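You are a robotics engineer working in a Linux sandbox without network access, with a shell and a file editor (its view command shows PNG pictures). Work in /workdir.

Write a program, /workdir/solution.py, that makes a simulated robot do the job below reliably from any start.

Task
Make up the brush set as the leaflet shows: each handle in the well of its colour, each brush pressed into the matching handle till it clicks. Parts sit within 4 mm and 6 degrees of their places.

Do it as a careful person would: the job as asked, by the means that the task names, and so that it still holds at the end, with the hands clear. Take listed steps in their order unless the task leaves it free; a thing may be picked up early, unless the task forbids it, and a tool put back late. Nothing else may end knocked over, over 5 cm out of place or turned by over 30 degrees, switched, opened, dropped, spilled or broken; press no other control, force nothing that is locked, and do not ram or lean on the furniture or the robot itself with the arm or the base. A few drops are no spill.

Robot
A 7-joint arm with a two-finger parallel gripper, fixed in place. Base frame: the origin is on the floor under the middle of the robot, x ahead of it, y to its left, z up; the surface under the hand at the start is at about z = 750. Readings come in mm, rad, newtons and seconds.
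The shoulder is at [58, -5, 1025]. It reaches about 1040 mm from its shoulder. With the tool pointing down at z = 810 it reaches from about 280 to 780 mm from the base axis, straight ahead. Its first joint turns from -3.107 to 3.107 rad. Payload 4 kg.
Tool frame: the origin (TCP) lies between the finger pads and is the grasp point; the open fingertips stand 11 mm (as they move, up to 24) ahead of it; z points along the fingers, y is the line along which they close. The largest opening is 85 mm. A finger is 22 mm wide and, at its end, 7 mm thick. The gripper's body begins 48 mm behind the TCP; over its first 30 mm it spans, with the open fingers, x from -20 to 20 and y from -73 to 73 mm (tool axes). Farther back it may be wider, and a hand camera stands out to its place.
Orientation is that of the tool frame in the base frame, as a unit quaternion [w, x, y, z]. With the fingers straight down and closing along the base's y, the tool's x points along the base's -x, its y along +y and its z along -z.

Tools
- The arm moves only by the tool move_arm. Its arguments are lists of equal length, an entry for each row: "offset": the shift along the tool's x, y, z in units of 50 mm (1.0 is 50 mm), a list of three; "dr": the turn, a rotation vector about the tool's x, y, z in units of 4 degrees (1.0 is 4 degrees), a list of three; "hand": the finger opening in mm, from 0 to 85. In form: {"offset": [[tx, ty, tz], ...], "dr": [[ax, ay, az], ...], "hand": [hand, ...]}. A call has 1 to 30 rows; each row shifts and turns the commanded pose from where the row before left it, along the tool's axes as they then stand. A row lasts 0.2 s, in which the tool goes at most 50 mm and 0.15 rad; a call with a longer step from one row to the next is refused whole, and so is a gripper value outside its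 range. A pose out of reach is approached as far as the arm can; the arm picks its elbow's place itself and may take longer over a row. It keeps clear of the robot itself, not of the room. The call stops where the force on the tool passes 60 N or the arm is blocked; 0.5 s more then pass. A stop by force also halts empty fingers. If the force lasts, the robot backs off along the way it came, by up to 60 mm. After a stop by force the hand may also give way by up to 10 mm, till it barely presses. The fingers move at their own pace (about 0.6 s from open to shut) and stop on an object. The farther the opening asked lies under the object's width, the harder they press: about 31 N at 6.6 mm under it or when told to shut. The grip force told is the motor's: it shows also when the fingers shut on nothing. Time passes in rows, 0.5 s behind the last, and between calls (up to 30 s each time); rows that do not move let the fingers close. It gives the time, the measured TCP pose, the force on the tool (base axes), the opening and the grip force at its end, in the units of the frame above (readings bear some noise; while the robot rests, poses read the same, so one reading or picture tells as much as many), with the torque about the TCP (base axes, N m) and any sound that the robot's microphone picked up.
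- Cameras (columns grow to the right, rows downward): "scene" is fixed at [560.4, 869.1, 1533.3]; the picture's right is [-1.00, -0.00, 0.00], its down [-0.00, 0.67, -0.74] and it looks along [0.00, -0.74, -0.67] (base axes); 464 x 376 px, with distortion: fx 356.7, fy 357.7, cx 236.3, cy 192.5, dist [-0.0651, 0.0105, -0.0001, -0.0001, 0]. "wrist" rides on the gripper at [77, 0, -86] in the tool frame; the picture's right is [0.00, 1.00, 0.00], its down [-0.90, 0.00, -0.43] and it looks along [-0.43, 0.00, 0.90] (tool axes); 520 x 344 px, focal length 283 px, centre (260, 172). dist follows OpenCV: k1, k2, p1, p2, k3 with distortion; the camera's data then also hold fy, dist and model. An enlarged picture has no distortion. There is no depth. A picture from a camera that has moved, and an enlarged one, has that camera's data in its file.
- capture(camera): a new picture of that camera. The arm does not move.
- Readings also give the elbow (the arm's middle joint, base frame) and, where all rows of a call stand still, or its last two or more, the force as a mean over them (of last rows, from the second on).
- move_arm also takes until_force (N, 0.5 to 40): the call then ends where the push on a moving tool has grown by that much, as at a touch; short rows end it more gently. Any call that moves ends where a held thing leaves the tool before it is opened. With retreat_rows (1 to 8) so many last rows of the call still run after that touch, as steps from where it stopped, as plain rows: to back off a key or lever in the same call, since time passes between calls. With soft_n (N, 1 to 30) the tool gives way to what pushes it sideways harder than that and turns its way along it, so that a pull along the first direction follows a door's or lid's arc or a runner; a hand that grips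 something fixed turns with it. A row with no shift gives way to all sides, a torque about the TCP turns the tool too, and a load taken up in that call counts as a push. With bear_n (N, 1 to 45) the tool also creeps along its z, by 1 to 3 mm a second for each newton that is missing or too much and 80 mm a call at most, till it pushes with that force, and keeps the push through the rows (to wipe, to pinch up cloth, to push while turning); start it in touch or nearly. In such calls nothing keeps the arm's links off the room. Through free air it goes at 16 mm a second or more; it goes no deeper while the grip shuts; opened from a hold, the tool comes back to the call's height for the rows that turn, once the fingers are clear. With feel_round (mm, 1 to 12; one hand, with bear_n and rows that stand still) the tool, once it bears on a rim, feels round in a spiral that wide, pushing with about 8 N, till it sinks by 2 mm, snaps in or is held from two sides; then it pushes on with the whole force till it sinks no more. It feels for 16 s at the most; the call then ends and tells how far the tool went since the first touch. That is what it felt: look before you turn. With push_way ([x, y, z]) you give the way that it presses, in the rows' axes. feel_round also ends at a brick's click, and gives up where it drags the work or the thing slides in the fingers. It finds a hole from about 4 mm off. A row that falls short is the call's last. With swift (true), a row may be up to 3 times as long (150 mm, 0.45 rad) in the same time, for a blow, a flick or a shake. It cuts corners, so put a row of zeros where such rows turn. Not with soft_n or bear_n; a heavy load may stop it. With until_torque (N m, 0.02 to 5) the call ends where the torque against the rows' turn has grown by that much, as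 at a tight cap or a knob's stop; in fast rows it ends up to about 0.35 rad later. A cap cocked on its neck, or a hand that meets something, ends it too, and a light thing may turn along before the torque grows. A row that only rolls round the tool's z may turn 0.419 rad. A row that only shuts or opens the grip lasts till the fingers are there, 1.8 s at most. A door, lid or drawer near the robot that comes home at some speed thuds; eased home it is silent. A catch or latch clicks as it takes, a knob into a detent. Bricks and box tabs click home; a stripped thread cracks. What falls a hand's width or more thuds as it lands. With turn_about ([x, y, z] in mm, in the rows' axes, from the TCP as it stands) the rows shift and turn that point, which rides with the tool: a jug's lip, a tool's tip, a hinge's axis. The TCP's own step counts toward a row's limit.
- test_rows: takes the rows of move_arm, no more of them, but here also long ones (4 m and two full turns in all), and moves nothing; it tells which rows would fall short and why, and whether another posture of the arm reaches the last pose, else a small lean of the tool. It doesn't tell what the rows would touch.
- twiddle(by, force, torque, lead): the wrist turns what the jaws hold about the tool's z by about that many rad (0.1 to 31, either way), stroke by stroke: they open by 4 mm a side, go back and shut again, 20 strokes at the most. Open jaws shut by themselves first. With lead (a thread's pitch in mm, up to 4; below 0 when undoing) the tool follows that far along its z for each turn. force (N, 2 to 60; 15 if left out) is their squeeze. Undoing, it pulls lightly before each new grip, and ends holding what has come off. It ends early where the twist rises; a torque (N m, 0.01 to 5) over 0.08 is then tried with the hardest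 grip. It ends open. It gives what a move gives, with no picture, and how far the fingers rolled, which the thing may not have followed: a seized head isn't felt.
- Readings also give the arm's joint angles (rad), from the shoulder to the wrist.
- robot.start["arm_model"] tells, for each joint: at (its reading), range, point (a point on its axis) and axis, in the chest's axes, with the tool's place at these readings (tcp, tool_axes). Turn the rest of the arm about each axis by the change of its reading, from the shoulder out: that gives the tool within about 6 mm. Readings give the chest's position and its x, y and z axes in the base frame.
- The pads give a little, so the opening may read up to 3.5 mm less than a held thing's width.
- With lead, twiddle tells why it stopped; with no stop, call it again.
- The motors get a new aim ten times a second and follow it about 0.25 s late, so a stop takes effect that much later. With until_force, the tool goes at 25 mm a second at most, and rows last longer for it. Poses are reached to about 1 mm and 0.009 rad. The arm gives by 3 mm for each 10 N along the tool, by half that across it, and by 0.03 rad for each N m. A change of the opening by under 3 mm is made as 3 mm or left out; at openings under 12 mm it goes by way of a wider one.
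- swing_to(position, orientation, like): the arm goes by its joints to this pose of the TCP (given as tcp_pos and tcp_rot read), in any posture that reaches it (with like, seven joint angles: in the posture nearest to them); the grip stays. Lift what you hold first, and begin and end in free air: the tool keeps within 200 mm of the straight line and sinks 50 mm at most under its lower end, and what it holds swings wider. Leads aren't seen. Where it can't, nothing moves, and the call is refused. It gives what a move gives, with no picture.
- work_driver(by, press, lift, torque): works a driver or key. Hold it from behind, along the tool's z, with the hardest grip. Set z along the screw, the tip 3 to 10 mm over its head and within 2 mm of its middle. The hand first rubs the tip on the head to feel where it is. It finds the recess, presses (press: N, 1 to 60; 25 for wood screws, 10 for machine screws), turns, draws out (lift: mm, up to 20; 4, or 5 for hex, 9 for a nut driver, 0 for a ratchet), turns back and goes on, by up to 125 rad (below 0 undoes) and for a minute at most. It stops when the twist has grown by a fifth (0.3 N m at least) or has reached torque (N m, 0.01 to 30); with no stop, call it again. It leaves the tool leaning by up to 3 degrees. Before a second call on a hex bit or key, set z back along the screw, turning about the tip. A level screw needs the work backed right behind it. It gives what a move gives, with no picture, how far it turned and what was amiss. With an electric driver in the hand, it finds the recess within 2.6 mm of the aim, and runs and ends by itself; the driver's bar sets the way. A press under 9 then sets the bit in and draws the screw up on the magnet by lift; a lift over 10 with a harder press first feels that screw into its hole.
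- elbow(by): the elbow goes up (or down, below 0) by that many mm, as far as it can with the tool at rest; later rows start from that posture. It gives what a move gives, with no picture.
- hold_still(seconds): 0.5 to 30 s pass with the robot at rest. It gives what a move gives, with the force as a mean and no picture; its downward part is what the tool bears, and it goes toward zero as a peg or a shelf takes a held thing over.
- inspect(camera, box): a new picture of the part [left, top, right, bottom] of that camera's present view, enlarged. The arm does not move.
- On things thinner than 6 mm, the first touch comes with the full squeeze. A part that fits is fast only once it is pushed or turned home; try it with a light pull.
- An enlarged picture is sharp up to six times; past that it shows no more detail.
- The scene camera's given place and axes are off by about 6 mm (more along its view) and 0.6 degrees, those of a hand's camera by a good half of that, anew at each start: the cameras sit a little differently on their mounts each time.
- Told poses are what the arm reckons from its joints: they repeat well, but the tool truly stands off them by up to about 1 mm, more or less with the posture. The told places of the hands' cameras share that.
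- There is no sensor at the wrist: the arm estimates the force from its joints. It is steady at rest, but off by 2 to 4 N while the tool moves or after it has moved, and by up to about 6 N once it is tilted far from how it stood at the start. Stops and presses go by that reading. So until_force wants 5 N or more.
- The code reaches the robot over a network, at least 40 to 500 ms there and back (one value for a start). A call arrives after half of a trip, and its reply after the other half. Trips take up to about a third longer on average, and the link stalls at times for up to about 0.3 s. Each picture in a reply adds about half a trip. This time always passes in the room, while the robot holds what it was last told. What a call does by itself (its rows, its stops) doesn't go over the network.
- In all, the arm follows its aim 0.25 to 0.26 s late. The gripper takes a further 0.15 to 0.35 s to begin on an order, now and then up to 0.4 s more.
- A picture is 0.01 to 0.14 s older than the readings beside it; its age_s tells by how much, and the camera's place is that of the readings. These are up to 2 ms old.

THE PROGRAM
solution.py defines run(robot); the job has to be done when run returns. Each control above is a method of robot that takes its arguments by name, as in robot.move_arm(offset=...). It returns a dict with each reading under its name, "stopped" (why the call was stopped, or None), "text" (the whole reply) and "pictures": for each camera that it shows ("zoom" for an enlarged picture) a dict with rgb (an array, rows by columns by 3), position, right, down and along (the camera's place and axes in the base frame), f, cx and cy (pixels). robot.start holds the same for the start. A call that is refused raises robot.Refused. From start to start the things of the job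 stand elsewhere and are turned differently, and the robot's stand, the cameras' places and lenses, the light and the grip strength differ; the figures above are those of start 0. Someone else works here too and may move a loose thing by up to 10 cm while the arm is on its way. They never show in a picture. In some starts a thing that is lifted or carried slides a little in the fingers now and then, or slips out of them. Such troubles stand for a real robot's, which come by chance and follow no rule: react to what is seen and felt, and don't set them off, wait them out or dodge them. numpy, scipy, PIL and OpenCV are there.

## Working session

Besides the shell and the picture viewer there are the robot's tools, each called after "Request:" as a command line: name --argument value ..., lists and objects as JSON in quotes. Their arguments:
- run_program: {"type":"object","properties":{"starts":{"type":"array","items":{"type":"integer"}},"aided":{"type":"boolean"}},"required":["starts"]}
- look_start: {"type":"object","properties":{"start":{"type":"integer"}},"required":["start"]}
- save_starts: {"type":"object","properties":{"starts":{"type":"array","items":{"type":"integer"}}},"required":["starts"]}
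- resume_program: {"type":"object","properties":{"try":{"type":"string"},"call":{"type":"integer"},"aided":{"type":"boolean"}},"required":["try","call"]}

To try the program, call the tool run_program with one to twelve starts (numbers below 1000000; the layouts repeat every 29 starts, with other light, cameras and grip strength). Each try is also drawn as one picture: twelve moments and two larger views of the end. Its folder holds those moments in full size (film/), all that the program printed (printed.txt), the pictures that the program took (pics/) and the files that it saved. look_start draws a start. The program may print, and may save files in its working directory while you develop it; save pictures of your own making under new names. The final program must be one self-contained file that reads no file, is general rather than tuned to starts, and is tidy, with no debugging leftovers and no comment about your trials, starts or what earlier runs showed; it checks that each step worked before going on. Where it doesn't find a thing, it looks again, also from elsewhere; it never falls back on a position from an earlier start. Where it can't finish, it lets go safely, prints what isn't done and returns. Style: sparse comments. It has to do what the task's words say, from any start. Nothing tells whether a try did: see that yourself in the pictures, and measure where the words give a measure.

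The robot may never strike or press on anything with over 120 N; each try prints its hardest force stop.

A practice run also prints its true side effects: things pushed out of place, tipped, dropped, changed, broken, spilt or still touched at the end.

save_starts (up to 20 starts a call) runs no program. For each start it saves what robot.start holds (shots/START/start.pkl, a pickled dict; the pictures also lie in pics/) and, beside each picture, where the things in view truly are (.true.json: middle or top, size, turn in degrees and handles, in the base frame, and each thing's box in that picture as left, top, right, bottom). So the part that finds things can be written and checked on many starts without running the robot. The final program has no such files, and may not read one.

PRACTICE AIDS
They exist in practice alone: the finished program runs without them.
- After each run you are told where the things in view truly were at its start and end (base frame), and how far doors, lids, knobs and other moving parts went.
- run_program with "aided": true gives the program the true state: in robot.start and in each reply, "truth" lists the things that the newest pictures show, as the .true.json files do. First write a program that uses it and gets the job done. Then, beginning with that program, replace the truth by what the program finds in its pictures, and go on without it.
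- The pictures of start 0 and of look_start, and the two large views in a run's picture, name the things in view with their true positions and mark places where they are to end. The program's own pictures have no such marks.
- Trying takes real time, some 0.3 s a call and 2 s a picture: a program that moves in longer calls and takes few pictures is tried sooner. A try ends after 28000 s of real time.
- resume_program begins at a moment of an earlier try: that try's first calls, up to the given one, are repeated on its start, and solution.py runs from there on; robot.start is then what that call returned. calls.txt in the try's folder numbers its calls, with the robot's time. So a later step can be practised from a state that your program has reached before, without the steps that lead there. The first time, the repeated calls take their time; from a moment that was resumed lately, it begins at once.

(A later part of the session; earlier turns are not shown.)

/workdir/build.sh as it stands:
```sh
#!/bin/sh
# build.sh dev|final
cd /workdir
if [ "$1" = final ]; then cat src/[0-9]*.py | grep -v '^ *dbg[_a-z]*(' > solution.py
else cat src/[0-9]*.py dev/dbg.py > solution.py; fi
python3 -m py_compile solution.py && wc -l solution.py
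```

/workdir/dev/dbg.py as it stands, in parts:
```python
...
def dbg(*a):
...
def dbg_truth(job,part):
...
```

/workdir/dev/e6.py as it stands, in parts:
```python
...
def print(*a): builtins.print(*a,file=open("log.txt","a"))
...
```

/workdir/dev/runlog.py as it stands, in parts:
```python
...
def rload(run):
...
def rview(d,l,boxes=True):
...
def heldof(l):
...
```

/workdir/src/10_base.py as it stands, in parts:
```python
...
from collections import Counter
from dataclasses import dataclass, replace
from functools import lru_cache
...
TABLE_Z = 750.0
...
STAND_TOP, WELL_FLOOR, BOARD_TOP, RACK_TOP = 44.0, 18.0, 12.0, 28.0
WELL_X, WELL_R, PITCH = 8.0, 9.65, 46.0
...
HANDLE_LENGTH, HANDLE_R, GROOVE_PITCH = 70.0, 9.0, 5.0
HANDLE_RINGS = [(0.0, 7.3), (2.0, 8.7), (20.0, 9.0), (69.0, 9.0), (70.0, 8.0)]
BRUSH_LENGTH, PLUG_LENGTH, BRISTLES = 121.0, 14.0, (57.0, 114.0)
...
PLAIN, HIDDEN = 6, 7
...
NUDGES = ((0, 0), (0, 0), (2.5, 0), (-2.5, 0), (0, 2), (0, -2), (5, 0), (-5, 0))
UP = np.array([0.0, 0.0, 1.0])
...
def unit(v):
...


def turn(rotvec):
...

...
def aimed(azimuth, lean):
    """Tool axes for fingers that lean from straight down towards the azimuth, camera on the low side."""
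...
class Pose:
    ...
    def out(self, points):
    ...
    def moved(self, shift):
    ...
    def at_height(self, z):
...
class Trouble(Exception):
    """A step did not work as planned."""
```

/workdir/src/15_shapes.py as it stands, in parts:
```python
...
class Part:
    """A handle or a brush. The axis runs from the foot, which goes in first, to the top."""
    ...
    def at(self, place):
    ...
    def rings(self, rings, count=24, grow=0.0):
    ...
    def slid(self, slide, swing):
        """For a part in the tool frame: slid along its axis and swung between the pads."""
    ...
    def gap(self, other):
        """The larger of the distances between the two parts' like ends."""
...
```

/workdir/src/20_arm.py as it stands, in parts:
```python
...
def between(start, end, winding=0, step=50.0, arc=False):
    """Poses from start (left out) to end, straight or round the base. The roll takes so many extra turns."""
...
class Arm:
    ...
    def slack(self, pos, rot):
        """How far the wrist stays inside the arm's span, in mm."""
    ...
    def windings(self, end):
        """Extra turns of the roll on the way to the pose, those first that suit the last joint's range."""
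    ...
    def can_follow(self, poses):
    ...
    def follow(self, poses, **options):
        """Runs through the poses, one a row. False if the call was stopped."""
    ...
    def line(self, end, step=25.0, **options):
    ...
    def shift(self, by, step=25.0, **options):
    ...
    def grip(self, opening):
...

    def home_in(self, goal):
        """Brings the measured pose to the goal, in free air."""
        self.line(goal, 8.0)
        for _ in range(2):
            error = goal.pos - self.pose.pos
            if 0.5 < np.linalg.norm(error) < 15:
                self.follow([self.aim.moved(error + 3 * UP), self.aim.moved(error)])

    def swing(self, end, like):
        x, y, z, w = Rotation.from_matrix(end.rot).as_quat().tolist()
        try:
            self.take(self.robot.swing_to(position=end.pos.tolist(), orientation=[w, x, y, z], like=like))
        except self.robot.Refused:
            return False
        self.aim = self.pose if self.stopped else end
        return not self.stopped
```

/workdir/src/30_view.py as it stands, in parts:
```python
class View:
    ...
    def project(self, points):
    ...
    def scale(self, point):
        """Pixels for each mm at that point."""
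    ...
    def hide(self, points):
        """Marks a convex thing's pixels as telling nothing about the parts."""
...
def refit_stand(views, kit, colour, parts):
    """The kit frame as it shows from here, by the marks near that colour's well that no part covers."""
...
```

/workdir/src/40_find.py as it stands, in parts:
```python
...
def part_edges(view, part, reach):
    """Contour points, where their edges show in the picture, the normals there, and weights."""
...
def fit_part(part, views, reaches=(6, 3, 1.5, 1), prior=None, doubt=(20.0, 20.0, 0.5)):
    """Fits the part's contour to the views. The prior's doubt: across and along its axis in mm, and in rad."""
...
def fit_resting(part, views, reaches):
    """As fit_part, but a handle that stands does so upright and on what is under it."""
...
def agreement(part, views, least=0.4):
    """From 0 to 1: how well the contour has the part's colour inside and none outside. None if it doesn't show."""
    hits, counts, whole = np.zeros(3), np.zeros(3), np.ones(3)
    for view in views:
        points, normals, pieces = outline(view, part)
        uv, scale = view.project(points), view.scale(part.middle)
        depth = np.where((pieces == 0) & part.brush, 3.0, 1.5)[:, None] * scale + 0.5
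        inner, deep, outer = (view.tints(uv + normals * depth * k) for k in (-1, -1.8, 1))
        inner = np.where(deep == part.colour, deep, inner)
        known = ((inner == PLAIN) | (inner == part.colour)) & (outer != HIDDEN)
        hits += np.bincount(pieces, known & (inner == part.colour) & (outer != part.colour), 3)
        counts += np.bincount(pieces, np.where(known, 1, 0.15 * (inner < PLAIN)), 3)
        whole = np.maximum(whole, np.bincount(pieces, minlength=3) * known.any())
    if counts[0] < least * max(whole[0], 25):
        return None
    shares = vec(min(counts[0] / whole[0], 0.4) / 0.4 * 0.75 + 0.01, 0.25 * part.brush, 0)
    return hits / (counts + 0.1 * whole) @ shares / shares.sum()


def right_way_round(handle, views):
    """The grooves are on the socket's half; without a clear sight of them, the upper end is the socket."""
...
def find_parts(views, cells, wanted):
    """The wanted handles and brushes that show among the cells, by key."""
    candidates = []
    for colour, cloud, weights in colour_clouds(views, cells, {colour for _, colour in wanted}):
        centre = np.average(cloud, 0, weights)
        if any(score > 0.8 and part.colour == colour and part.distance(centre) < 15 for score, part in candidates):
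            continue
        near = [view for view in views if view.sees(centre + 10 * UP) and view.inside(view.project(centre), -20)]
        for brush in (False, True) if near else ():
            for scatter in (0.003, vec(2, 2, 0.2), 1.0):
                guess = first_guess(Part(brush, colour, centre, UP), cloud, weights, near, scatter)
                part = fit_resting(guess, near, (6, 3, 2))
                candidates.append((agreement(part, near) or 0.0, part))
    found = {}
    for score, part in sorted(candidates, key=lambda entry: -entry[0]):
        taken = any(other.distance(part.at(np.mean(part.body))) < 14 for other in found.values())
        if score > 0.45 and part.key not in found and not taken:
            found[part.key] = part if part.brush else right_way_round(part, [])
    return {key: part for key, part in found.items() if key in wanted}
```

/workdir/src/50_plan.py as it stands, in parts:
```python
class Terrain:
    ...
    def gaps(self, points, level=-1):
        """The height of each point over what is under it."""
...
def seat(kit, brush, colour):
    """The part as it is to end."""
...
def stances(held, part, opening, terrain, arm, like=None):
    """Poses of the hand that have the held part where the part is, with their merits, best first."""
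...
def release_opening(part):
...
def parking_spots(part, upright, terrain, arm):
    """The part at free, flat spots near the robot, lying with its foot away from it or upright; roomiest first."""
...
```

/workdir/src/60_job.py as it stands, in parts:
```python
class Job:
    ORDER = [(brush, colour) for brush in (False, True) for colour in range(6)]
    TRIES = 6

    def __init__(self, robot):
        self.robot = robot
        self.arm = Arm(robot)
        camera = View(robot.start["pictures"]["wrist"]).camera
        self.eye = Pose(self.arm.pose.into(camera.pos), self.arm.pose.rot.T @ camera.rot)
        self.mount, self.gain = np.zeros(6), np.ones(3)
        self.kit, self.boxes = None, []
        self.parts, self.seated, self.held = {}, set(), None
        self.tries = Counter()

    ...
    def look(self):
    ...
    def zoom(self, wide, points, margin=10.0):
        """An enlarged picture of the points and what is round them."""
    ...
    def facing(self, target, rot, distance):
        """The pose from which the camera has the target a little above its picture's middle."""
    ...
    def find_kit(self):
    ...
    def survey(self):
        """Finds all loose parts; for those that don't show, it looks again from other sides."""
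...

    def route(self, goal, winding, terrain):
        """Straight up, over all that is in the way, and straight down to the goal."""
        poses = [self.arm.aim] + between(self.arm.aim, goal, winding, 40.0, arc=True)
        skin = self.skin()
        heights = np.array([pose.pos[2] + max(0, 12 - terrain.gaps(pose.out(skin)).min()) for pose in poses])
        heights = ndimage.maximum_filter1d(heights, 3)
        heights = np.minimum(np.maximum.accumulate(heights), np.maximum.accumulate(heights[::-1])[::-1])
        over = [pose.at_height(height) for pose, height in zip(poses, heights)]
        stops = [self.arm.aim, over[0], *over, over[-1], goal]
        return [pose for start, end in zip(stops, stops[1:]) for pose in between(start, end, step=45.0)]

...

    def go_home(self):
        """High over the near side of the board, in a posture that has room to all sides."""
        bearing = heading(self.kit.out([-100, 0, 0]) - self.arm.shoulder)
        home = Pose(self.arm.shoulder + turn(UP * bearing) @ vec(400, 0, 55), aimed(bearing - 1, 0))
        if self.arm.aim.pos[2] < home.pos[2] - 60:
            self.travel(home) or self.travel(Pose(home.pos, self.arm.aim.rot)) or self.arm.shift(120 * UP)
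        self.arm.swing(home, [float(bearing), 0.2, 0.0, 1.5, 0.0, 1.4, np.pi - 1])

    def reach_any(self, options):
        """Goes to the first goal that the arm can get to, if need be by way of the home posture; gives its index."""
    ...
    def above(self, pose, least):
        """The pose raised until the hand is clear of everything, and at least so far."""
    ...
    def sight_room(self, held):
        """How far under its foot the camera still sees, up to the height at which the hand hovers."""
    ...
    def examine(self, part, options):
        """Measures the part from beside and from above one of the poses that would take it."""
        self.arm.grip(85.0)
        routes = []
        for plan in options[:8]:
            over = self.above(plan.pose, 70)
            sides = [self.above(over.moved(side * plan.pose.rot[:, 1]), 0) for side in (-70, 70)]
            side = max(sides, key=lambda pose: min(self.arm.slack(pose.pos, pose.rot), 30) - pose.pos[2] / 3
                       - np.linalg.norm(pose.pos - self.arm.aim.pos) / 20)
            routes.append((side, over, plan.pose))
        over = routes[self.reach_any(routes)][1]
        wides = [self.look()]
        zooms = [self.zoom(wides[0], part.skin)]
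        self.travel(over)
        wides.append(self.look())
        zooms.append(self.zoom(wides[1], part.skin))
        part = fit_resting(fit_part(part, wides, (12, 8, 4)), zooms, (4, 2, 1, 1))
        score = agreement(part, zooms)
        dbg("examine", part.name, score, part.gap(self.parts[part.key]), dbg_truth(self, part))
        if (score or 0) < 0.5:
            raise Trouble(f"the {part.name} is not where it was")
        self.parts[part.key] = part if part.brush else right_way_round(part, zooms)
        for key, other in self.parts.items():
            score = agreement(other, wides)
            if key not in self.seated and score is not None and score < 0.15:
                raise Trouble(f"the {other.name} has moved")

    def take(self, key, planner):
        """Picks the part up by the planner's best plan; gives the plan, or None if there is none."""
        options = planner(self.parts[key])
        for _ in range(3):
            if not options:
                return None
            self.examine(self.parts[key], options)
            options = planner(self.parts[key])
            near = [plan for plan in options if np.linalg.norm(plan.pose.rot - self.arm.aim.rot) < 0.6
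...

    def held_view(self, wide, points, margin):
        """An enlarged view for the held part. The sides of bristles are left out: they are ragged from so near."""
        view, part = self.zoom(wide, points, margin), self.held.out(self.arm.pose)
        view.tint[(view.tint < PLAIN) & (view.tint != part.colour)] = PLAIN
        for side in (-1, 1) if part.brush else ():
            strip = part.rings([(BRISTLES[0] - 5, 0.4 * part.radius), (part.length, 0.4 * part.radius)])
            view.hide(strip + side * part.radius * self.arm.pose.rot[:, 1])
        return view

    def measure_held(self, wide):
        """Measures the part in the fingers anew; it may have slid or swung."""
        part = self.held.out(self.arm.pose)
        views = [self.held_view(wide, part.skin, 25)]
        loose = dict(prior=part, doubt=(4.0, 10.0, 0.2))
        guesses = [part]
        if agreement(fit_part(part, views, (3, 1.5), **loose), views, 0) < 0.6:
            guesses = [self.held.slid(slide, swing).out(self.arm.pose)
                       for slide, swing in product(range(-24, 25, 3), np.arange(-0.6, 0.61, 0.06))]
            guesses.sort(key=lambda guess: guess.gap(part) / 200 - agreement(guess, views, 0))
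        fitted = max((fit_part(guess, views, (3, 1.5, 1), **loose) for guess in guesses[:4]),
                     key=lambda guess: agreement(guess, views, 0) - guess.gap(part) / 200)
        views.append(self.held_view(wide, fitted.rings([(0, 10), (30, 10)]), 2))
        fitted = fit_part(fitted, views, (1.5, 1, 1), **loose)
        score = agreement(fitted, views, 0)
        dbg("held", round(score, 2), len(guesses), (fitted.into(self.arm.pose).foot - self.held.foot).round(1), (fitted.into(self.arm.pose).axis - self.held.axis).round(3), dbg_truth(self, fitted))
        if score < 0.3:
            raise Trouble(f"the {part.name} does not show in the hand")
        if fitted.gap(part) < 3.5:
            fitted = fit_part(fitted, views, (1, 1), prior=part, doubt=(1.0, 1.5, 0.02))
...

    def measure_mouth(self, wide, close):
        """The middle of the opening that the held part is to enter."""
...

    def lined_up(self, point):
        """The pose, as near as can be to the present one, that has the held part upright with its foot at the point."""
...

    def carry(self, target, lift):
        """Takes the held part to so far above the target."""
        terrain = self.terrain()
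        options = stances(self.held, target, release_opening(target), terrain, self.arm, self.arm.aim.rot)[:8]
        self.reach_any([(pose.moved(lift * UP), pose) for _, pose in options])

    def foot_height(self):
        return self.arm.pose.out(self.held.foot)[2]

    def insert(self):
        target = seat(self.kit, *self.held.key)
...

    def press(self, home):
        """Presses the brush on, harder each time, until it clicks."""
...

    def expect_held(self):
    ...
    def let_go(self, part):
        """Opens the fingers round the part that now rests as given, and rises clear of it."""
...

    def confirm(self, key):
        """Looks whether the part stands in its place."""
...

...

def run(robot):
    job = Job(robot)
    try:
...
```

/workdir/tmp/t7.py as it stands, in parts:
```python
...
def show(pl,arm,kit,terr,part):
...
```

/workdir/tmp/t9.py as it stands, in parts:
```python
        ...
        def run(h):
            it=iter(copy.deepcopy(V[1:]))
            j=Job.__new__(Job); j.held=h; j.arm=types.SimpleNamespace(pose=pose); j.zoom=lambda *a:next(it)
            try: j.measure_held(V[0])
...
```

View /workdir/tmp/m.png

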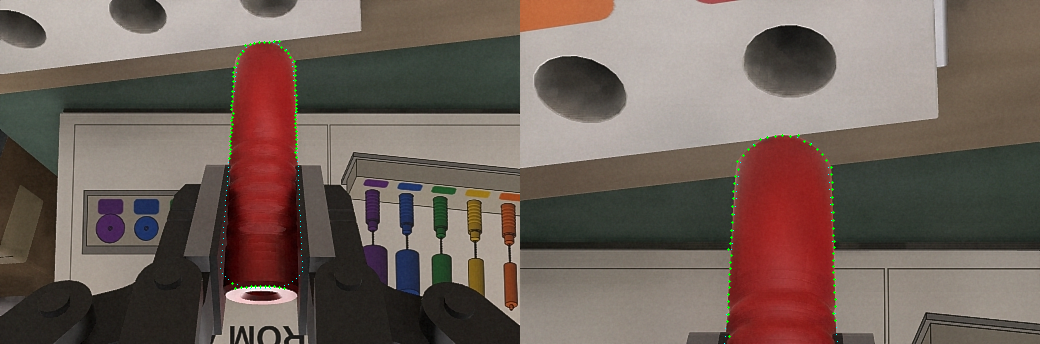

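```bash
cd /workdir && python3 - <<'EOF'
J='src/60_job.py'
s=open(J).read()
a=s.index('    def held_view'); b=s.index('    def measure_held')
s=s[:a]+'''    def held_view(self, wide, points, margin):
        """An enlarged view for the held part, without its glossy top, the ragged sides of bristles, or its twin."""
        view, part = self.zoom(wide, points, margin), self.held.out(self.arm.pose)
        view.tint[(view.tint < PLAIN) & (view.tint != part.colour)] = PLAIN
        view.hide(part.rings([(part.length - 8, part.radius), (part.length + 15, part.radius)]))
        for side in (-1, 1) if part.brush else ():
            strip = part.rings([(BRISTLES[0] - 5, 0.4 * part.radius), (part.length, 0.4 * part.radius)])
            view.hide(strip + side * part.radius * self.arm.pose.rot[:, 1])
        if part.brush and (False, part.colour) in self.seated:
            view.hide(seat(self.kit, False, part.colour).rings(HANDLE_RINGS, grow=1.5))
        return view

'''+s[b:]
open(J,'w').write(s)
EOF
sed -i 's/j.zoom=lambda \*a:next(it)/j.zoom=lambda *a:next(it); j.kit=Pose(*d["kit"]); j.seated={(False,c) for c in range(6)}/' tmp/t9.py; time python3 tmp/t9.py 012_start0
```

```text
109.0 red handle 0.0s 3.7 0.7/0.4 1.0/0.6 1.1/-3.9 3.5/-2.6 1.3/0.9 0.7/0.4 2.4/1.7 0.0/-0.1
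153.1 orange handle 0.0s 4.4 0.1/0.1 0.4/0.3 0.2/-10.3 3.0/-2.1 0.7/0.5 0.1/-0.1 1.0/0.8 0.3/-0.2
193.2 yellow handle 0.0s 4.0 0.1/0.1 0.6/0.4 0.0/-0.0 2.5/-1.8 0.9/0.6 0.2/-0.1 1.1/0.8 0.2/-0.1
234.5 green handle 0.1s 0.4 0.6/0.6 1.2/1.0 0.2/-11.6 0.1/0.1 1.6/1.3 0.7/0.6 2.0/1.6 0.4/0.4
274.5 blue handle 0.1s 2.2 0.3/-0.3 0.1/-0.0 0.1/-12.8 0.7/-0.6 0.4/0.2 0.4/-0.4 0.8/0.6 0.5/-0.4
315.1 purple handle 0.1s 0.9 0.6/0.3 1.0/0.7 0.3/0.1 1.3/-1.1 1.3/1.0 0.5/0.3 1.8/1.3 0.5/0.3
322.2 purple handle 0.1s 1.0 1.4/1.1 1.8/1.5 1.1/0.8 0.4/0.4 2.1/1.7 1.2/1.0 2.4/2.0 1.3/1.0
361.3 red brush 0.1s 0.8 0.5/0.3 0.7/0.6 0.4/0.2 0.6/-0.3 0.9/0.8 0.5/0.2 0.3/0.7 0.5/0.2
405.7 orange brush 0.9s 0.7 0.2/-0.4 0.2/-0.4 0.4/-0.6 0.9/-1.0 0.1/-0.1 0.2/-0.5 0.0/0.0 0.3/-0.5
517.9 yellow brush 0.9s 0.6 0.4/0.3 0.3/0.2 0.3/0.1 0.6/-0.7 0.6/0.6 0.4/0.2 0.7/0.7 0.3/0.1
558.4 green brush 0.1s 0.4 0.4/-0.5 0.5/-0.4 0.5/-0.6 0.5/-0.6 0.3/-0.0 0.5/-0.6 0.3/0.2 0.3/-0.7
603.3 blue brush 0.1s 1.1 0.3/0.1 0.4/0.2 0.2/-0.1 0.5/0.2 0.5/0.0 0.2/0.2 1.5/0.3 0.5/0.5
695.9 blue brush 0.7s 1.1 0.4/0.2 0.6/0.2 0.2/0.1 0.3/0.2 1.1/0.2 0.2/0.2 1.6/0.3 0.9/0.2
787.4 blue brush 0.1s 2.0 1.3/0.4 1.5/0.5 1.3/0.4 1.0/0.3 1.4/0.4 1.2/0.4 2.7/0.6 0.4/0.3
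833.6 purple brush 0.1s 2.1 0.3/-0.2 0.4/-0.4 0.3/-0.3 0.4/-0.5 0.3/0.1 0.4/-0.4 0.4/0.3 1.4/-1.4
real	0m51.044s
user	0m50.956s
sys	0m0.180s
```

```bash
cd /workdir && cat > tmp/t14.py <<'EOF'
import sys; sys.path.insert(0,'/workdir/dev')
from runlog import *
data=[]
for run in sys.argv[1:]:
  d=rload(run); P=d['pics']
  for i,l in enumerate(P):
    if l['held'] and not l['held'][0][0] and i+2<len(P) and P[i+2]['t']==l['t'] and l['pic']['f']<300:
        h=heldof(l); V=[rview(d,P[i+k]) for k in (1,2)]
        f=fit_part(h,V,(4,2,1,1),doubt=(1,1.5,.02))
        for v in V[1:]:
            pts,uv,n,w=part_edges(v,f,1); s=(pts-f.foot)@f.axis
            r=((uv-v.project(pts))*n).sum(1)/np.array([v.scale(p) for p in pts])
            data+=list(zip(s,r,abs(n[:,0]),abs(n[:,1])))
data=np.array(data)
for lo,hi in ((-.1,.1),(.1,1.9),(1.9,2.1),(2.1,5),(5,8),(8,12),(12,16),(16,20),(20,25),(25,30),(30,35),(35,40),(40,50)):
    for nm,m in (('side',data[:,2]>.9),('mid',(data[:,2]<=.9)&(data[:,3]<.9)),('end',data[:,3]>=.9)):
        k=m&(data[:,0]>lo)&(data[:,0]<=hi)
        if k.sum()>3: print(lo,hi,nm,k.sum(),np.median(data[k,1]).round(3),data[k,1].std().round(2))
EOF
python3 tmp/t14.py 012_start0
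```

```text
-0.1 0.1 mid 14 -0.06 0.1
-0.1 0.1 end 45 0.002 0.11
0.1 1.9 mid 14 -0.11 0.11
1.9 2.1 side 15 0.035 0.21
1.9 2.1 mid 21 -0.083 0.1
2.1 5 side 21 0.173 0.23
5 8 side 19 0.254 0.14
8 12 side 25 0.082 0.1
12 16 side 26 0.078 0.1
16 20 side 24 0.085 0.11
20 25 side 42 0.054 0.08
25 30 side 44 0.036 0.07
30 35 side 40 -0.019 0.17
35 40 side 23 -0.035 0.22
```

```bash
cd /workdir && python3 - <<'EOF'
def sub(f,a,b,n=1):
    s=open(f).read(); assert s.count(a)>=1,(f,a); open(f,'w').write(s.replace(a,b,n))
sub('src/10_base.py','[(0.0, 7.3), (2.0, 8.7), (20.0, 9.0), (69.0, 9.0), (70.0, 8.0)]','[(0.0, 7.2), (2.0, 8.55), (5.0, 9.0), (69.0, 9.0), (70.0, 8.0)]')
J='src/60_job.py'
sub(J,'''        guesses = [part]
        if agreement(fit_part(part, views, (3, 1.5), **loose), views, 0) < 0.6:
            guesses = [self.held.slid(slide, swing).out(self.arm.pose)
                       for slide, swing in product(range(-24, 25, 3), np.arange(-0.6, 0.61, 0.06))]
            guesses.sort(key=lambda guess: guess.gap(part) / 200 - agreement(guess, views, 0))
        fitted = max((fit_part(guess, views, (3, 1.5, 1), **loose) for guess in guesses[:4]),
                     key=lambda guess: agreement(guess, views, 0) - guess.gap(part) / 200)
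''','''
        def merit(guess):
            return agreement(guess, views, 0) - guess.gap(part) / 300

        guesses = sorted((self.held.slid(slide, swing).out(self.arm.pose)
                          for slide, swing in product(range(-24, 25, 3), np.arange(-0.6, 0.61, 0.06))), key=merit)
        fitted = max((fit_part(guess, views, (3, 1.5, 1), **loose) for guess in [part] + guesses[-4:]), key=merit)
''')
sub(J,'round(score, 2), len(guesses), ','round(score, 2), ')
sub(J,'if fitted.gap(part) < 3.5:','if np.linalg.norm(fitted.foot - part.foot) < 3:')
EOF
python3 tmp/t14.py 012_start0; time python3 tmp/t9.py 012_start0
```

```text
-0.1 0.1 mid 17 -0.068 0.18
-0.1 0.1 end 41 -0.003 0.12
0.1 1.9 mid 13 -0.054 0.09
1.9 2.1 side 13 0.082 0.18
1.9 2.1 mid 22 -0.017 0.11
2.1 5 side 19 0.179 0.23
5 8 side 26 0.013 0.14
8 12 side 31 -0.027 0.1
12 16 side 33 -0.007 0.09
16 20 side 31 0.044 0.13
20 25 side 41 0.053 0.06
25 30 side 40 0.047 0.07
30 35 side 37 -0.004 0.15
35 40 side 24 -0.016 0.28
109.0 red handle 0.5s 0.5 1.2/0.9 1.5/1.1 1.2/0.8 0.3/-0.3 1.7/1.2 1.2/0.8 2.0/1.5 1.1/0.8
153.1 orange handle 0.5s 0.9 1.2/1.1 1.5/1.3 1.0/0.9 0.1/0.1 1.8/1.5 1.1/0.9 2.1/1.7 1.0/0.9
193.2 yellow handle 0.3s 1.0 1.0/0.9 1.3/1.2 0.8/0.8 0.1/0.2 1.6/1.3 0.9/0.8 1.8/1.5 0.8/0.8
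234.5 green handle 0.3s 0.3 0.3/-0.1 0.2/0.3 0.9/-0.6 0.1/0.2 0.5/0.5 0.6/-0.4 1.3/1.1 0.5/-0.3
274.5 blue handle 0.3s 3.1 0.4/-0.2 0.0/0.0 0.9/-0.6 0.6/0.5 0.3/0.3 0.5/-0.4 0.5/0.5 0.5/-0.4
315.1 purple handle 0.3s 1.1 0.3/-0.4 0.1/-0.0 0.6/-0.7 1.1/-1.0 0.4/0.2 0.4/-0.5 0.7/0.5 0.5/-0.6
322.2 purple handle 0.4s 0.8 0.3/0.2 0.6/0.4 0.0/-0.1 0.5/0.4 0.8/0.6 0.1/0.0 1.2/1.0 0.2/0.1
361.3 red brush 0.5s 0.8 0.5/0.3 0.7/0.6 0.4/0.2 0.6/-0.3 0.9/1.0 0.5/0.2 0.3/0.7 0.5/0.2
405.7 orange brush 0.6s 0.7 0.2/-0.4 0.3/-0.5 0.4/-0.6 0.9/-1.0 0.1/-0.1 0.2/-0.5 0.0/0.0 0.3/-0.5
517.9 yellow brush 0.7s 0.6 0.4/0.3 0.3/0.2 0.3/0.1 0.7/-0.8 0.6/0.6 0.4/0.2 0.7/0.7 0.3/0.1
558.4 green brush 0.9s 0.4 0.4/-0.4 0.5/-0.4 0.5/-0.6 0.5/-0.6 0.3/-0.0 0.5/-0.6 0.3/0.2 0.3/-0.7
603.3 blue brush 1.0s 1.1 0.3/0.1 0.4/0.2 0.3/-0.0 0.5/0.3 0.7/0.1 0.2/0.2 0.8/-0.0 0.5/0.5
695.9 blue brush 0.9s 1.1 0.4/0.2 0.6/0.2 0.2/0.1 0.3/0.2 1.1/0.2 0.2/0.2 1.6/0.3 0.9/0.2
787.4 blue brush 0.9s 3.1 0.4/0.1 0.4/0.1 0.2/0.1 0.1/-0.0 0.4/0.1 0.1/0.0 1.7/0.3 0.9/-0.1
833.6 purple brush 0.6s 2.1 0.3/-0.2 0.8/-0.6 0.3/-0.3 0.4/-0.5 0.3/0.1 0.4/-0.4 0.4/0.3 1.4/-1.4
real	1m18.451s
user	1m18.458s
sys	0m0.172s
```

```bash
cd /workdir && python3 - <<'EOF'
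def sub(f,a,b,n=1):
    s=open(f).read(); assert s.count(a)>=1,(f,a); open(f,'w').write(s.replace(a,b,n))
def cut(f,a,b,new):
    s=open(f).read(); i=s.index(a); k=s.index(b,i) if b else len(s); open(f,'w').write(s[:i]+new+s[k:])
F='src/40_find.py'
sub(F,'''none outside. None if it doesn't show."""''','''none outside. NaN if it is hidden."""''')
sub(F,'''max(whole[0], 25):
        return None''','''max(whole[0], 25):
        return np.nan''')
sub(F,'agreement(part, near) or 0.0','np.nan_to_num(agreement(part, near))')
J='src/60_job.py'
sub(J,'TRIES = 6','TRIES = 7')
sub(J,'self.tries = Counter()','self.tries, self.doubts = Counter(), Counter()')
cut(J,'    def route(','    def go_home','''    def route(self, goal, winding, terrain, room):
        """Straight up, over all that is in the way with so much room, and straight down to the goal."""
        poses = [self.arm.aim] + between(self.arm.aim, goal, winding, 40.0, arc=True)
        skin = self.skin()
        heights = np.array([pose.pos[2] + max(0, room - terrain.gaps(pose.out(skin)).min()) for pose in poses])
        heights = ndimage.maximum_filter1d(heights, 3)
        heights = np.minimum(np.maximum.accumulate(heights), np.maximum.accumulate(heights[::-1])[::-1])
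        over = [pose.at_height(height) for pose, height in zip(poses, heights)]
        stops = [self.arm.aim, over[0], *over, over[-1], goal]
        return [pose for start, end in zip(stops, stops[1:]) for pose in between(start, end, step=45.0)]

    def travel(self, goal, then=()):
        """Goes to the goal, if the arm can, and could go on from there through the further poses."""
        terrain = self.terrain()
        for room, winding in product((25, 12) if self.held else (12,), self.arm.windings(goal)):
            path = self.route(goal, winding, terrain, room)
            if self.arm.can_follow(path + list(then)):
                if not self.arm.follow(path):
                    raise Trouble("stopped on the way: " + self.arm.stopped)
                return True
        dbg("no way", goal.pos.round(), self.arm.slack(goal.pos, goal.rot))
        return False

''')
cut(J,'        if (score or 0) < 0.5:','    def take(','''        if not score > 0.5:
            raise Trouble(f"the {part.name} is not where it was")
        self.parts[part.key] = part if part.brush else right_way_round(part, zooms)
        self.check_neighbours(wides)

    def check_neighbours(self, views):
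        for key, part in self.parts.items():
            if key not in self.seated and agreement(part, views) < 0.15 and self.doubts[key] < 2:
                self.parts[key] = fit_resting(fit_part(part, views, (15, 10, 6)), views, (4, 2, 1))
                dbg("neighbour", part.name, part.gap(self.parts[key]), agreement(self.parts[key], views), dbg_truth(self, self.parts[key]))
                if not agreement(self.parts[key], views) > 0.65:
                    self.doubts[key] += 1
                    self.parts[key] = part
                    raise Trouble(f"the {part.name} has moved")

''')
cut(J,'    def measure_mouth','    def lined_up','''    def measure_mouth(self, wide):
        """The middle of the opening that the held part is to enter."""
        brush, colour = self.held.key
        height = HANDLE_LENGTH if brush else STAND_TOP - WELL_FLOOR
        close = self.zoom(wide, seat(self.kit, False, colour).rings([(height, 15)]), 12)
        kit = refit_stand([wide, close], self.kit, colour, [*self.parts.values(), self.held.out(self.arm.pose)])
        if not brush:
            dbg("well", (kit.pos - self.kit.pos).round(1))
            return seat(kit, False, colour).at(height)
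        handle = fit_part(seat(kit, False, colour), [close], (3, 1.5, 1, 1), doubt=(1.0, 0.3, 0.02))
        dbg("socket", (kit.pos - self.kit.pos).round(1), (handle.at(70) - seat(kit, False, colour).at(70)).round(1), agreement(handle, [close], 0), dbg_truth(self, handle))
        if agreement(handle, [wide]) < 0.1:
            self.seated.discard(handle.key)
            raise Trouble(f"the {handle.name} is not in its well")
        return handle.at(height)

''')
cut(J,'    def carry(','    def foot_height','''    def carry(self, target, lift):
        """Takes the held part to so far above the target, the last bit by feel. False if it touches something."""
        options = stances(self.held, target, release_opening(target), self.terrain(), self.arm, self.arm.aim.rot)
        routes = [(pose.moved((lift + 20) * UP), pose) for _, pose in options[:8]]
        self.arm.home_in(routes[self.reach_any(routes)][0], 2.0)
        return self.arm.shift(-20 * UP, 5.0, until_force=7)

''')
cut(J,'    def insert(','    def press(','''    def hover(self, target, depth):
        """Brings the held part over its place and measures it there; gives the picture."""
        for _ in range(3):
            planned = self.held
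            if not self.carry(target, depth + max(self.sight_room(planned), 8)):
                self.arm.shift(15 * UP)
            self.expect_held()
            wide = self.look()
            self.measure_held(wide)
            if self.held.gap(planned) < 6:
                break
        return wide

    def insert(self):
        target = seat(self.kit, *self.held.key)
        depth = PLUG_LENGTH if target.brush else STAND_TOP - WELL_FLOOR
        self.arm.clicked = False
        for nudge in NUDGES:
            mouth = self.measure_mouth(self.hover(target, depth))
            ahead = unit(self.arm.aim.rot[:, 2] * [1, 1, 0])
            mouth = mouth + nudge[0] * ahead + nudge[1] * np.cross(UP, ahead)
            self.arm.line(self.lined_up(mouth + 6 * UP), 8.0)
            self.arm.home_in(Pose(mouth + 5 * UP - self.arm.pose.rot @ self.held.foot, self.arm.aim.rot))
            dbg("aligned", (self.arm.pose.out(self.held.foot) - mouth).round(1), (self.arm.pose.rot @ self.held.axis).round(3))
            self.arm.shift(UP * (mouth[2] - depth - 0.5 - self.foot_height()), 3.0, until_force=7)
            dbg("pushed", round(mouth[2] - self.foot_height(), 1), self.arm.force, bool(self.arm.stopped))
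            self.expect_held()
            if mouth[2] - self.foot_height() > 0.55 * depth and (not target.brush or self.press(mouth[2] - depth)):
                return
        raise Trouble(f"the {target.name} would not go in")

''')
cut(J,'    def confirm(','\ndef run(','''    def in_place(self, key, wide):
        """False if the part is seen not to stand in its place."""
        wanted = seat(self.kit, *key)
        views = [self.zoom(wide, wanted.skin)]
        part = fit_part(wanted, views, (6, 3, 1.5, 1), doubt=(0.7, 2.0, 0.05))
        score = agreement(part, views)
        dbg("confirm", wanted.name, score, (part.foot - wanted.foot).round(1), part.axis.round(3), dbg_truth(self, part))
        return np.isnan(score) or score > 0.35 and abs(part.foot[2] - wanted.foot[2]) < 5

    def set_down(self, spot):
        if self.carry(spot, 0):
            self.arm.shift(-10 * UP, 2.0, until_force=6)
        self.let_go(spot)

    # The job

    def advance(self, key):
        """Brings the part to its place, or else lays it or a neighbour where it can be taken better."""
        name = Part(*key, UP, UP).name
        if key not in self.parts:
            raise Trouble(f"the {name} is not in sight")
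        if plan := self.take(key, self.direct_plans):
            self.insert()
            self.let_go(plan.target)
            if not (self.arm.clicked or self.in_place(key, self.look())):
                raise Trouble(f"the {name} is not in its place")
            return self.seated.add(key)
        loose = [part for part in self.parts.values() if part.key not in self.seated]
        for part in sorted(loose, key=lambda part: np.linalg.norm(part.middle - self.parts[key].middle))[:4]:
            if plan := self.take(part.key, self.parking_plans):
                return self.set_down(plan.target)
        raise Trouble(f"no way to take the {name}")

    def free_hand(self):
        """Sets down what is held, on a free spot or else right below, and rises with open fingers."""
        if self.held and self.arm.opening > 2 * self.held.radius - 5:
            upright = not self.held.brush and self.held.axis[2] < -0.6
            for spot in parking_spots(self.held, upright, self.terrain(), self.arm):
                with suppress(Trouble):
                    if self.held:
                        self.expect_held()
                        self.set_down(spot)
        if self.held and self.arm.opening > 2 * self.held.radius - 5:
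            self.arm.shift(UP * (TABLE_Z - self.arm.aim.pos[2]), 10.0, until_force=7)
        self.held = None
        self.arm.grip(min(85.0, self.arm.opening + 12))
        self.arm.line(self.above(self.arm.aim, 40), 15.0)
        self.arm.grip(85.0)

    def next_key(self):
        return next((key for key in self.ORDER if key not in self.seated and self.tries[key] < self.TRIES
                     and (not key[0] or (False, key[1]) in self.seated)), None)

    def assemble(self):
        self.survey()
        settled = True
        while key := self.next_key():
            self.tries[key] += 1
            try:
                if not settled:
                    self.free_hand()
                    self.survey()
                settled = True
                self.advance(key)
            except (Trouble, self.robot.Refused) as trouble:
                print("Looking again:", trouble)
                dbg("TROUBLE", trouble)
                settled = False

    def review(self):
        """The parts that show in their places when the stand is seen from the front."""
        self.arm.grip(85.0)
        rots = [aimed(self.kit.yaw, np.radians(lean)) @ turn(UP * np.radians(170)) for lean in (25, 35, 15)]
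        self.reach_any([[self.facing(self.kit.out([WELL_X, 0, 100]), rot, 330)] for rot in rots])
        wide = self.look()
        return {key for key in sorted(self.seated) if self.in_place(key, wide)}

    def work(self):
        self.find_kit()
        try:
            self.assemble()
        finally:
            self.free_hand()
        self.seated = self.review()
        self.go_home()

''')
sub('src/10_base.py','from dataclasses','from contextlib import suppress\nfrom dataclasses')
A='src/20_arm.py'
cut(A,'    def home_in','    def swing','''    def home_in(self, goal, within=0.5):
        """Brings the measured pose to the goal, in free air."""
        if np.linalg.norm(goal.pos - self.aim.pos) > 0.1:
            self.line(goal, 8.0)
        for _ in range(2):
            error = goal.pos - self.pose.pos
            if within < np.linalg.norm(error) < 15:
                self.follow([self.aim.moved(error + 3 * UP), self.aim.moved(error)])

''')
EOF
./build.sh dev
```

```text
1426 solution.py
```

```bash
cd /workdir && sed -i 's/turn(UP \* np.radians(170)) for lean in (25, 35, 15)/turn(UP * 0.15) for lean in (25, 35, 15)/' src/60_job.py && ./build.sh dev
```

```text
1426 solution.py
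```

Request:
run_program --starts '[14,6,20,13]' --aided true

```text
start 14: the program ran to its end; ended at 717 s after 474 calls; force stops 0; side effects: none; picture: runs/013_start14/film.png
truly, at the start (base frame, mm): red brush handle middle [659.0, 262.0, 797.0], turned 36.0 degrees; orange brush handle middle [471.0, 279.0, 797.0], turned -78.0 degrees; yellow brush handle middle [555.0, 439.0, 782.0], turned 177.0 degrees; green brush handle middle [629.0, 215.0, 797.0], turned 35.0 degrees; blue brush handle middle [714.0, 272.0, 797.0], turned -26.0 degrees; purple brush handle middle [502.0, 425.0, 785.0], turned 94.0 degrees; red tube brush middle [665.0, -138.0, 824.0], turned 0.0 degrees; orange tube brush middle [535.0, -202.0, 824.0], turned 0.0 degrees; yellow tube brush middle [600.0, -138.0, 824.0], turned 0.0 degrees; green tube brush middle [665.0, -202.0, 824.0], turned 0.0 degrees; blue tube brush middle [635.0, -31.0, 777.0], turned 76.0 degrees; purple tube brush middle [507.0, -259.0, 778.0], turned -29.0 degrees
truly, at the end (base frame, mm): red brush handle middle [737.0, 195.0, 803.0], turned 47.0 degrees; orange brush handle middle [737.0, 148.0, 803.0], turned 22.0 degrees; yellow brush handle middle [737.0, 102.0, 803.0], turned 106.0 degrees; green brush handle middle [737.0, 56.0, 803.0], turned 75.0 degrees; blue brush handle middle [737.0, 11.0, 803.0], turned -26.0 degrees; purple brush handle middle [739.0, -35.0, 803.0], turned 63.0 degrees; red tube brush middle [737.0, 195.0, 885.0], turned 0.0 degrees; orange tube brush middle [737.0, 148.0, 885.0], turned 34.0 degrees; yellow tube brush middle [737.0, 102.0, 885.0], turned 10.0 degrees; green tube brush middle [737.0, 56.0, 885.0], turned 11.0 degrees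; blue tube brush middle [737.0, 11.0, 885.0], turned -123.0 degrees; purple tube brush middle [739.0, -35.0, 885.0], turned 171.0 degrees; brush set kit board middle [635.0, 80.0, 764.0], turned -90.0 degrees; white brush stand middle [730.0, 80.0, 778.0], turned -90.0 degrees
The brush set is made up.

start 6: the program ran to its end; ended at 752 s after 633 calls; force stops 0; side effects: none; picture: runs/013_start6/film.png
truly, at the start (base frame, mm): red brush handle middle [442.0, -516.0, 797.0], turned -9.0 degrees; orange brush handle middle [606.0, -425.0, 759.0], turned 178.0 degrees; yellow brush handle middle [609.0, -618.0, 797.0], turned -73.0 degrees; green brush handle middle [470.0, -442.0, 785.0], turned 81.0 degrees; blue brush handle middle [421.0, -632.0, 797.0], turned -53.0 degrees; purple brush handle middle [372.0, -445.0, 785.0], turned -65.0 degrees; red tube brush middle [62.0, -665.0, 824.0], turned -90.0 degrees; orange tube brush middle [-2.0, -535.0, 824.0], turned -90.0 degrees; yellow tube brush middle [62.0, -600.0, 824.0], turned -90.0 degrees; green tube brush middle [-2.0, -665.0, 824.0], turned -90.0 degrees; blue tube brush middle [100.0, -500.0, 776.0], turned -147.0 degrees; purple tube brush middle [201.0, -516.0, 780.0], turned -27.0 degrees
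truly, at the end (base frame, mm): red brush handle middle [394.0, -737.0, 803.0], turned 21.0 degrees; orange brush handle middle [349.0, -737.0, 803.0], turned -38.0 degrees; yellow brush handle middle [302.0, -737.0, 803.0], turned -42.0 degrees; green brush handle middle [256.0, -738.0, 803.0], turned 61.0 degrees; blue brush handle middle [210.0, -739.0, 803.0], turned -43.0 degrees; purple brush handle middle [164.0, -737.0, 803.0], turned -74.0 degrees; red tube brush middle [394.0, -738.0, 885.0], turned -70.0 degrees; orange tube brush middle [349.0, -737.0, 885.0], turned -70.0 degrees; yellow tube brush middle [302.0, -737.0, 885.0], turned -90.0 degrees; green tube brush middle [256.0, -738.0, 885.0], turned -80.0 degrees; blue tube brush middle [210.0, -739.0, 885.0], turned 157.0 degrees; purple tube brush middle [164.0, -737.0, 885.0], turned 134.0 degrees; brush set kit board middle [280.0, -635.0, 764.0], turned 180.0 degrees
Looking again: the purple brush is not where it was
The brush set is made up.

start 20: the program ran to its end; ended at 831 s after 609 calls; force stops 0; side effects: none; picture: runs/013_start20/film.png
truly, at the start (base frame, mm): red brush handle middle [727.0, 446.0, 759.0], turned 174.0 degrees; orange brush handle middle [757.0, 304.0, 797.0], turned 81.0 degrees; yellow brush handle middle [543.0, 98.0, 797.0], turned 34.0 degrees; green brush handle middle [506.0, 399.0, 797.0], turned 13.0 degrees; blue brush handle middle [540.0, 60.0, 797.0], turned -54.0 degrees; purple brush handle middle [565.0, 439.0, 785.0], turned -175.0 degrees; red tube brush middle [665.0, -138.0, 824.0], turned 0.0 degrees; orange tube brush middle [536.0, -207.0, 825.0], turned 0.0 degrees; yellow tube brush middle [600.0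, -138.0, 824.0], turned 0.0 degrees; green tube brush middle [665.0, -202.0, 824.0], turned 0.0 degrees; blue tube brush middle [528.0, -74.0, 777.0], turned 65.0 degrees; purple tube brush middle [550.0, -179.0, 795.0], turned 64.0 degrees; brush set kit board middle [635.0, 80.0, 764.0], turned -90.0 degrees
truly, at the end (base frame, mm): red brush handle middle [727.0, 446.0, 759.0], turned 174.0 degrees; orange brush handle middle [737.0, 148.0, 803.0], turned 81.0 degrees; yellow brush handle middle [737.0, 103.0, 803.0], turned 174.0 degrees; green brush handle middle [737.0, 56.0, 803.0], turned -15.0 degrees; blue brush handle middle [737.0, 11.0, 803.0], turned -54.0 degrees; purple brush handle middle [739.0, -35.0, 803.0], turned 165.0 degrees; red tube brush middle [665.0, -138.0, 824.0], turned 0.0 degrees; orange tube brush middle [737.0, 148.0, 885.0], turned -30.0 degrees; yellow tube brush middle [737.0, 103.0, 885.0], turned 10.0 degrees; green tube brush middle [737.0, 56.0, 885.0], turned 10.0 degrees; blue tube brush middle [737.0, 11.0, 885.0], turned -96.0 degrees; purple tube brush middle [739.0, -35.0, 885.0], turned -125.0 degrees; brush set kit board middle [635.0, 80.0, 764.0], turned -90.0 degrees; white brush stand middle [730.0, 80.0, 778.0], turned -90.0 degrees
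Not in place: red handle, red brush

start 13: the program ran to its end; ended at 685 s after 530 calls; force stops 0; side effects: none; picture: runs/013_start13/film.png
truly, at the start (base frame, mm): red brush handle middle [592.0, 312.0, 797.0], turned -94.0 degrees; orange brush handle middle [761.0, 417.0, 797.0], turned 154.0 degrees; yellow brush handle middle [613.0, 163.0, 797.0], turned -99.0 degrees; green brush handle middle [663.0, 263.0, 797.0], turned 70.0 degrees; blue brush handle middle [658.0, 210.0, 797.0], turned 94.0 degrees; purple brush handle middle [593.0, 480.0, 785.0], turned -148.0 degrees; red tube brush middle [715.0, -88.0, 824.0], turned 0.0 degrees; orange tube brush middle [585.0, -152.0, 824.0], turned 0.0 degrees; yellow tube brush middle [650.0, -88.0, 824.0], turned 0.0 degrees; green tube brush middle [715.0, -152.0, 824.0], turned 0.0 degrees; blue tube brush middle [572.0, -32.0, 776.0], turned 96.0 degrees; purple tube brush middle [760.0, -220.0, 768.0], turned -78.0 degrees; brush set kit board middle [685.0, 130.0, 764.0], turned -90.0 degrees; white brush stand middle [780.0, 130.0, 778.0], turned -90.0 degrees
truly, at the end (base frame, mm): red brush handle middle [787.0, 245.0, 803.0], turned -81.0 degrees; orange brush handle middle [787.0, 198.0, 803.0], turned -158.0 degrees; yellow brush handle middle [787.0, 153.0, 803.0], turned -111.0 degrees; green brush handle middle [787.0, 106.0, 803.0], turned 49.0 degrees; blue brush handle middle [788.0, 62.0, 803.0], turned 95.0 degrees; purple brush handle middle [787.0, 15.0, 803.0], turned -165.0 degrees; red tube brush middle [787.0, 245.0, 885.0], turned 10.0 degrees; orange tube brush middle [787.0, 198.0, 885.0], turned 29.0 degrees; yellow tube brush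 middle [787.0, 153.0, 885.0], turned 0.0 degrees; green tube brush middle [787.0, 106.0, 885.0], turned 9.0 degrees; blue tube brush middle [788.0, 62.0, 885.0], turned -115.0 degrees; purple tube brush middle [787.0, 15.0, 885.0], turned -135.0 degrees; brush set kit board middle [685.0, 130.0, 764.0], turned -90.0 degrees
The brush set is made up.
```

```bash
cd /workdir && cat runs/013_start20/printed.txt && grep -v -E "reply|press|aligned|pushed|well|socket|firm|confirm" runs/013_start20/log.txt | cut -c1-150 | head -30; awk '{print}' runs/013_start20/sync.txt | awk 'NR%25==1' | cut -c1-130
```

```text
Not in place: red handle, red brush
  26.1 kit [730.   78.3 750.2] [-2.516e+00 -1.434e+00  9.700e-02  2.000e-03 -1.000e-03  4.000e-03] [0.95 1.   1.09]
  67.3 survey 11 [('yellow handle', [-187.0, 19.0, 12.0], [0.0, -0.0, 1.0]), ('blue handle', [-190.0, -19.0, 12.0], [-0.0, -0.0, 1.0]), ('orange brush
  95.8 examine red handle 0.93 8.43 err [ 0.8 -1.2  1. ] tilt 90/90
 108.7 examine red handle 0.93 1.22 err [ 0.9 -1.3 -0.1] tilt 91/90
 117.7 examine red handle 0.93 0.78 err [ 0.8 -1.  -0.6] tilt 90/90
 127.0 examine orange handle 0.95 1.1 err [ 0.4 -1.4  0.1] tilt 0/0
 132.1 plan orange handle 5.9 [28.  0. 54.] [-0.5   0.   -0.87] 34.0
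 161.3 examine purple handle 0.95 0.39 err [ 0.6 -1.2  0.1] tilt 0/0
 166.3 plan purple handle 5.4 [25.  0. 59.] [-0.5   0.   -0.87] 34.0
 191.9 examine green handle 0.91 0.89 err [ 0.5 -1.3  0.1] tilt 0/0
 196.8 plan green handle 5.9 [28.  0. 54.] [-0.5   0.   -0.87] 34.0
 226.4 examine orange handle 0.95 0.4 err [ 0.4 -1.1  0.1] tilt 0/0
 231.7 plan orange handle 5.9 [28.  0. 54.] [-0.5   0.   -0.87] 34.0
 257.9 examine orange handle 0.95 0.96 err [ 0.3 -1.2  0.1] tilt 0/0
 263.0 plan orange handle 5.9 [28.  0. 54.] [-0.5   0.   -0.87] 34.0
 289.7 examine orange handle 0.95 1.18 err [ 0.4 -0.9  0.1] tilt 0/0
 295.1 plan orange handle 5.9 [28.  0. 54.] [-0.5   0.   -0.87] 34.0
 320.9 examine orange handle 0.95 0.92 err [ 0.8 -1.1  0.1] tilt 0/0
 325.9 plan orange handle 5.9 [28.  0. 54.] [-0.5   0.   -0.87] 34.0
 351.4 examine orange handle 0.95 1.35 err [ 0.7 -1.7  0.1] tilt 0/0
 356.6 plan orange handle 5.9 [28.  0. 54.] [-0.5   0.   -0.87] 34.0
 370.1 held 0.87 [-0.2 -0.3  0.8] [-0.021 -0.004  0.013] err [ 1.1 -0.6 -0.8] tilt 1/0
 397.3 examine yellow handle 0.95 1.16 err [ 0.5 -1.9  0.1] tilt 0/0
 402.1 plan yellow handle 5.9 [28.  0. 60.] [-0.5   0.   -0.87] 34.0
 421.7 held 0.88 [-0.5  0.3  1.4] [ 0.047 -0.008 -0.025] err [-0.  -1.2 -1.6] tilt 3/0
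 444.7 examine green handle 0.95 0.49 err [-0.3 -0.9  0.1] tilt 0/0
 449.5 plan green handle 5.9 [28.  0. 54.] [-0.5   0.   -0.87] 34.0
 462.3 held 0.87 [-1.3  0.2  3.5] [ 0.014 -0.006 -0.008] err [ 1.2  0.6 -2.4] tilt 1/1
 473.6 held 0.87 [ 0.2 -0.1 -1.6] [-0.039  0.006  0.023] err [ 1.3  0.7 -2.1] tilt 2/1
 496.3 examine blue handle 0.95 0.6 err [-0.2 -1.4  0.1] tilt 0/0
  12.0 [629.  78. 948.] [ 0.1 -0.6  0.1] [ 0.002 -0.001  0.002] [ 0.43  0.41  0.33  1.91 -0.14  0.24  0.14] 
 117.7 [726. 427. 847.] [1.1 0.4 1. ] [ 0.001  0.001 -0.005] [ 0.23  1.18 -0.26  0.8  -0.59  0.92 -1.67] 
 176.8 [412. 370. 834.] [-1.1  0.3 -0.4] [ 0.001 -0.002 -0.004] [ 0.25  0.74 -0.39  1.78 -0.45  0.61 -1.39] 
 229.4 [529. 216. 893.] [-0.6 -0.1  0.2] [ 0.004  0.001 -0.004] [-0.01  0.53 -0.25  1.87 -0.64  0.56 -1.59] 
 276.4 [529. 216. 823.] [-0.3  1.1  0. ] [ 0.001  0.002 -0.004] [-0.05  0.69 -0.31  1.92 -0.76  0.38 -1.41] stopped in row 3: th
 327.0 [529. 216. 878.] [-0.2  1.1  0.1] [ 0.003  0.003 -0.003] [ 0.03  0.56 -0.2   1.89 -0.71  0.54 -1.52] 
 375.6 [738. 144. 862.] [-0.5  0.9 -0.7] [ 0.003  0.005 -0.003] [-0.02  0.96 -0.03  1.08 -0.56  1.   -1.64] 
 432.1 [734.  96. 836.] [-0.3  0.7 -1.4] [0.002 0.004 0.001] [-0.01  0.88  0.05  1.34 -0.7   0.72 -1.74] 
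 483.1 [736.  51. 832.] [-0.6  1.3  0.2] [ 0.008 -0.003  0.001] [-0.12  0.94  0.04  1.2  -0.66  0.9  -1.56] 
 536.6 [467. 338. 887.] [-0.1  1.8  1.1] [ 0.007  0.    -0.003] [ 0.52  0.47 -0.04  1.99 -0.84  0.3  -1.89] 
 594.4 [ 538. -217.  868.] [-1.8  1.9 -1. ] [ 0.008 -0.003 -0.007] [-0.7   0.92  0.03  1.2  -0.53  1.45 -0.85] 
 651.0 [735.  97. 954.] [ 0.2  0.5 -1.1] [ 0.007 -0.005 -0.004] [-0.01  0.79  0.12  1.1  -0.64  1.09 -1.76] 
 700.2 [735.  48. 935.] [-0.4  0.7 -1.8] [ 0.007 -0.001 -0.003] [-0.09  0.82  0.13  1.12 -0.67  1.1  -1.65] 
 753.2 [729.  -2. 978.] [-1.1  0.4 -1.2] [ 0.005  0.005 -0.004] [-0.88  0.99 -0.95  1.45 -0.42  0.59 -1.58] 
 804.9 [ 736.  -48. 1015.] [-1.1  1.2 -0.1] [ 0.002 -0.001 -0.005] [-0.54  1.05 -0.09  0.89 -1.12  1.55 -1.19] 
```

```bash
cd /workdir/dev && python3 runlog.py 013_start20 108.7 117.7 && grep -n "no way" ../runs/013_start20/log.txt | head
```

```text
(no output)
```

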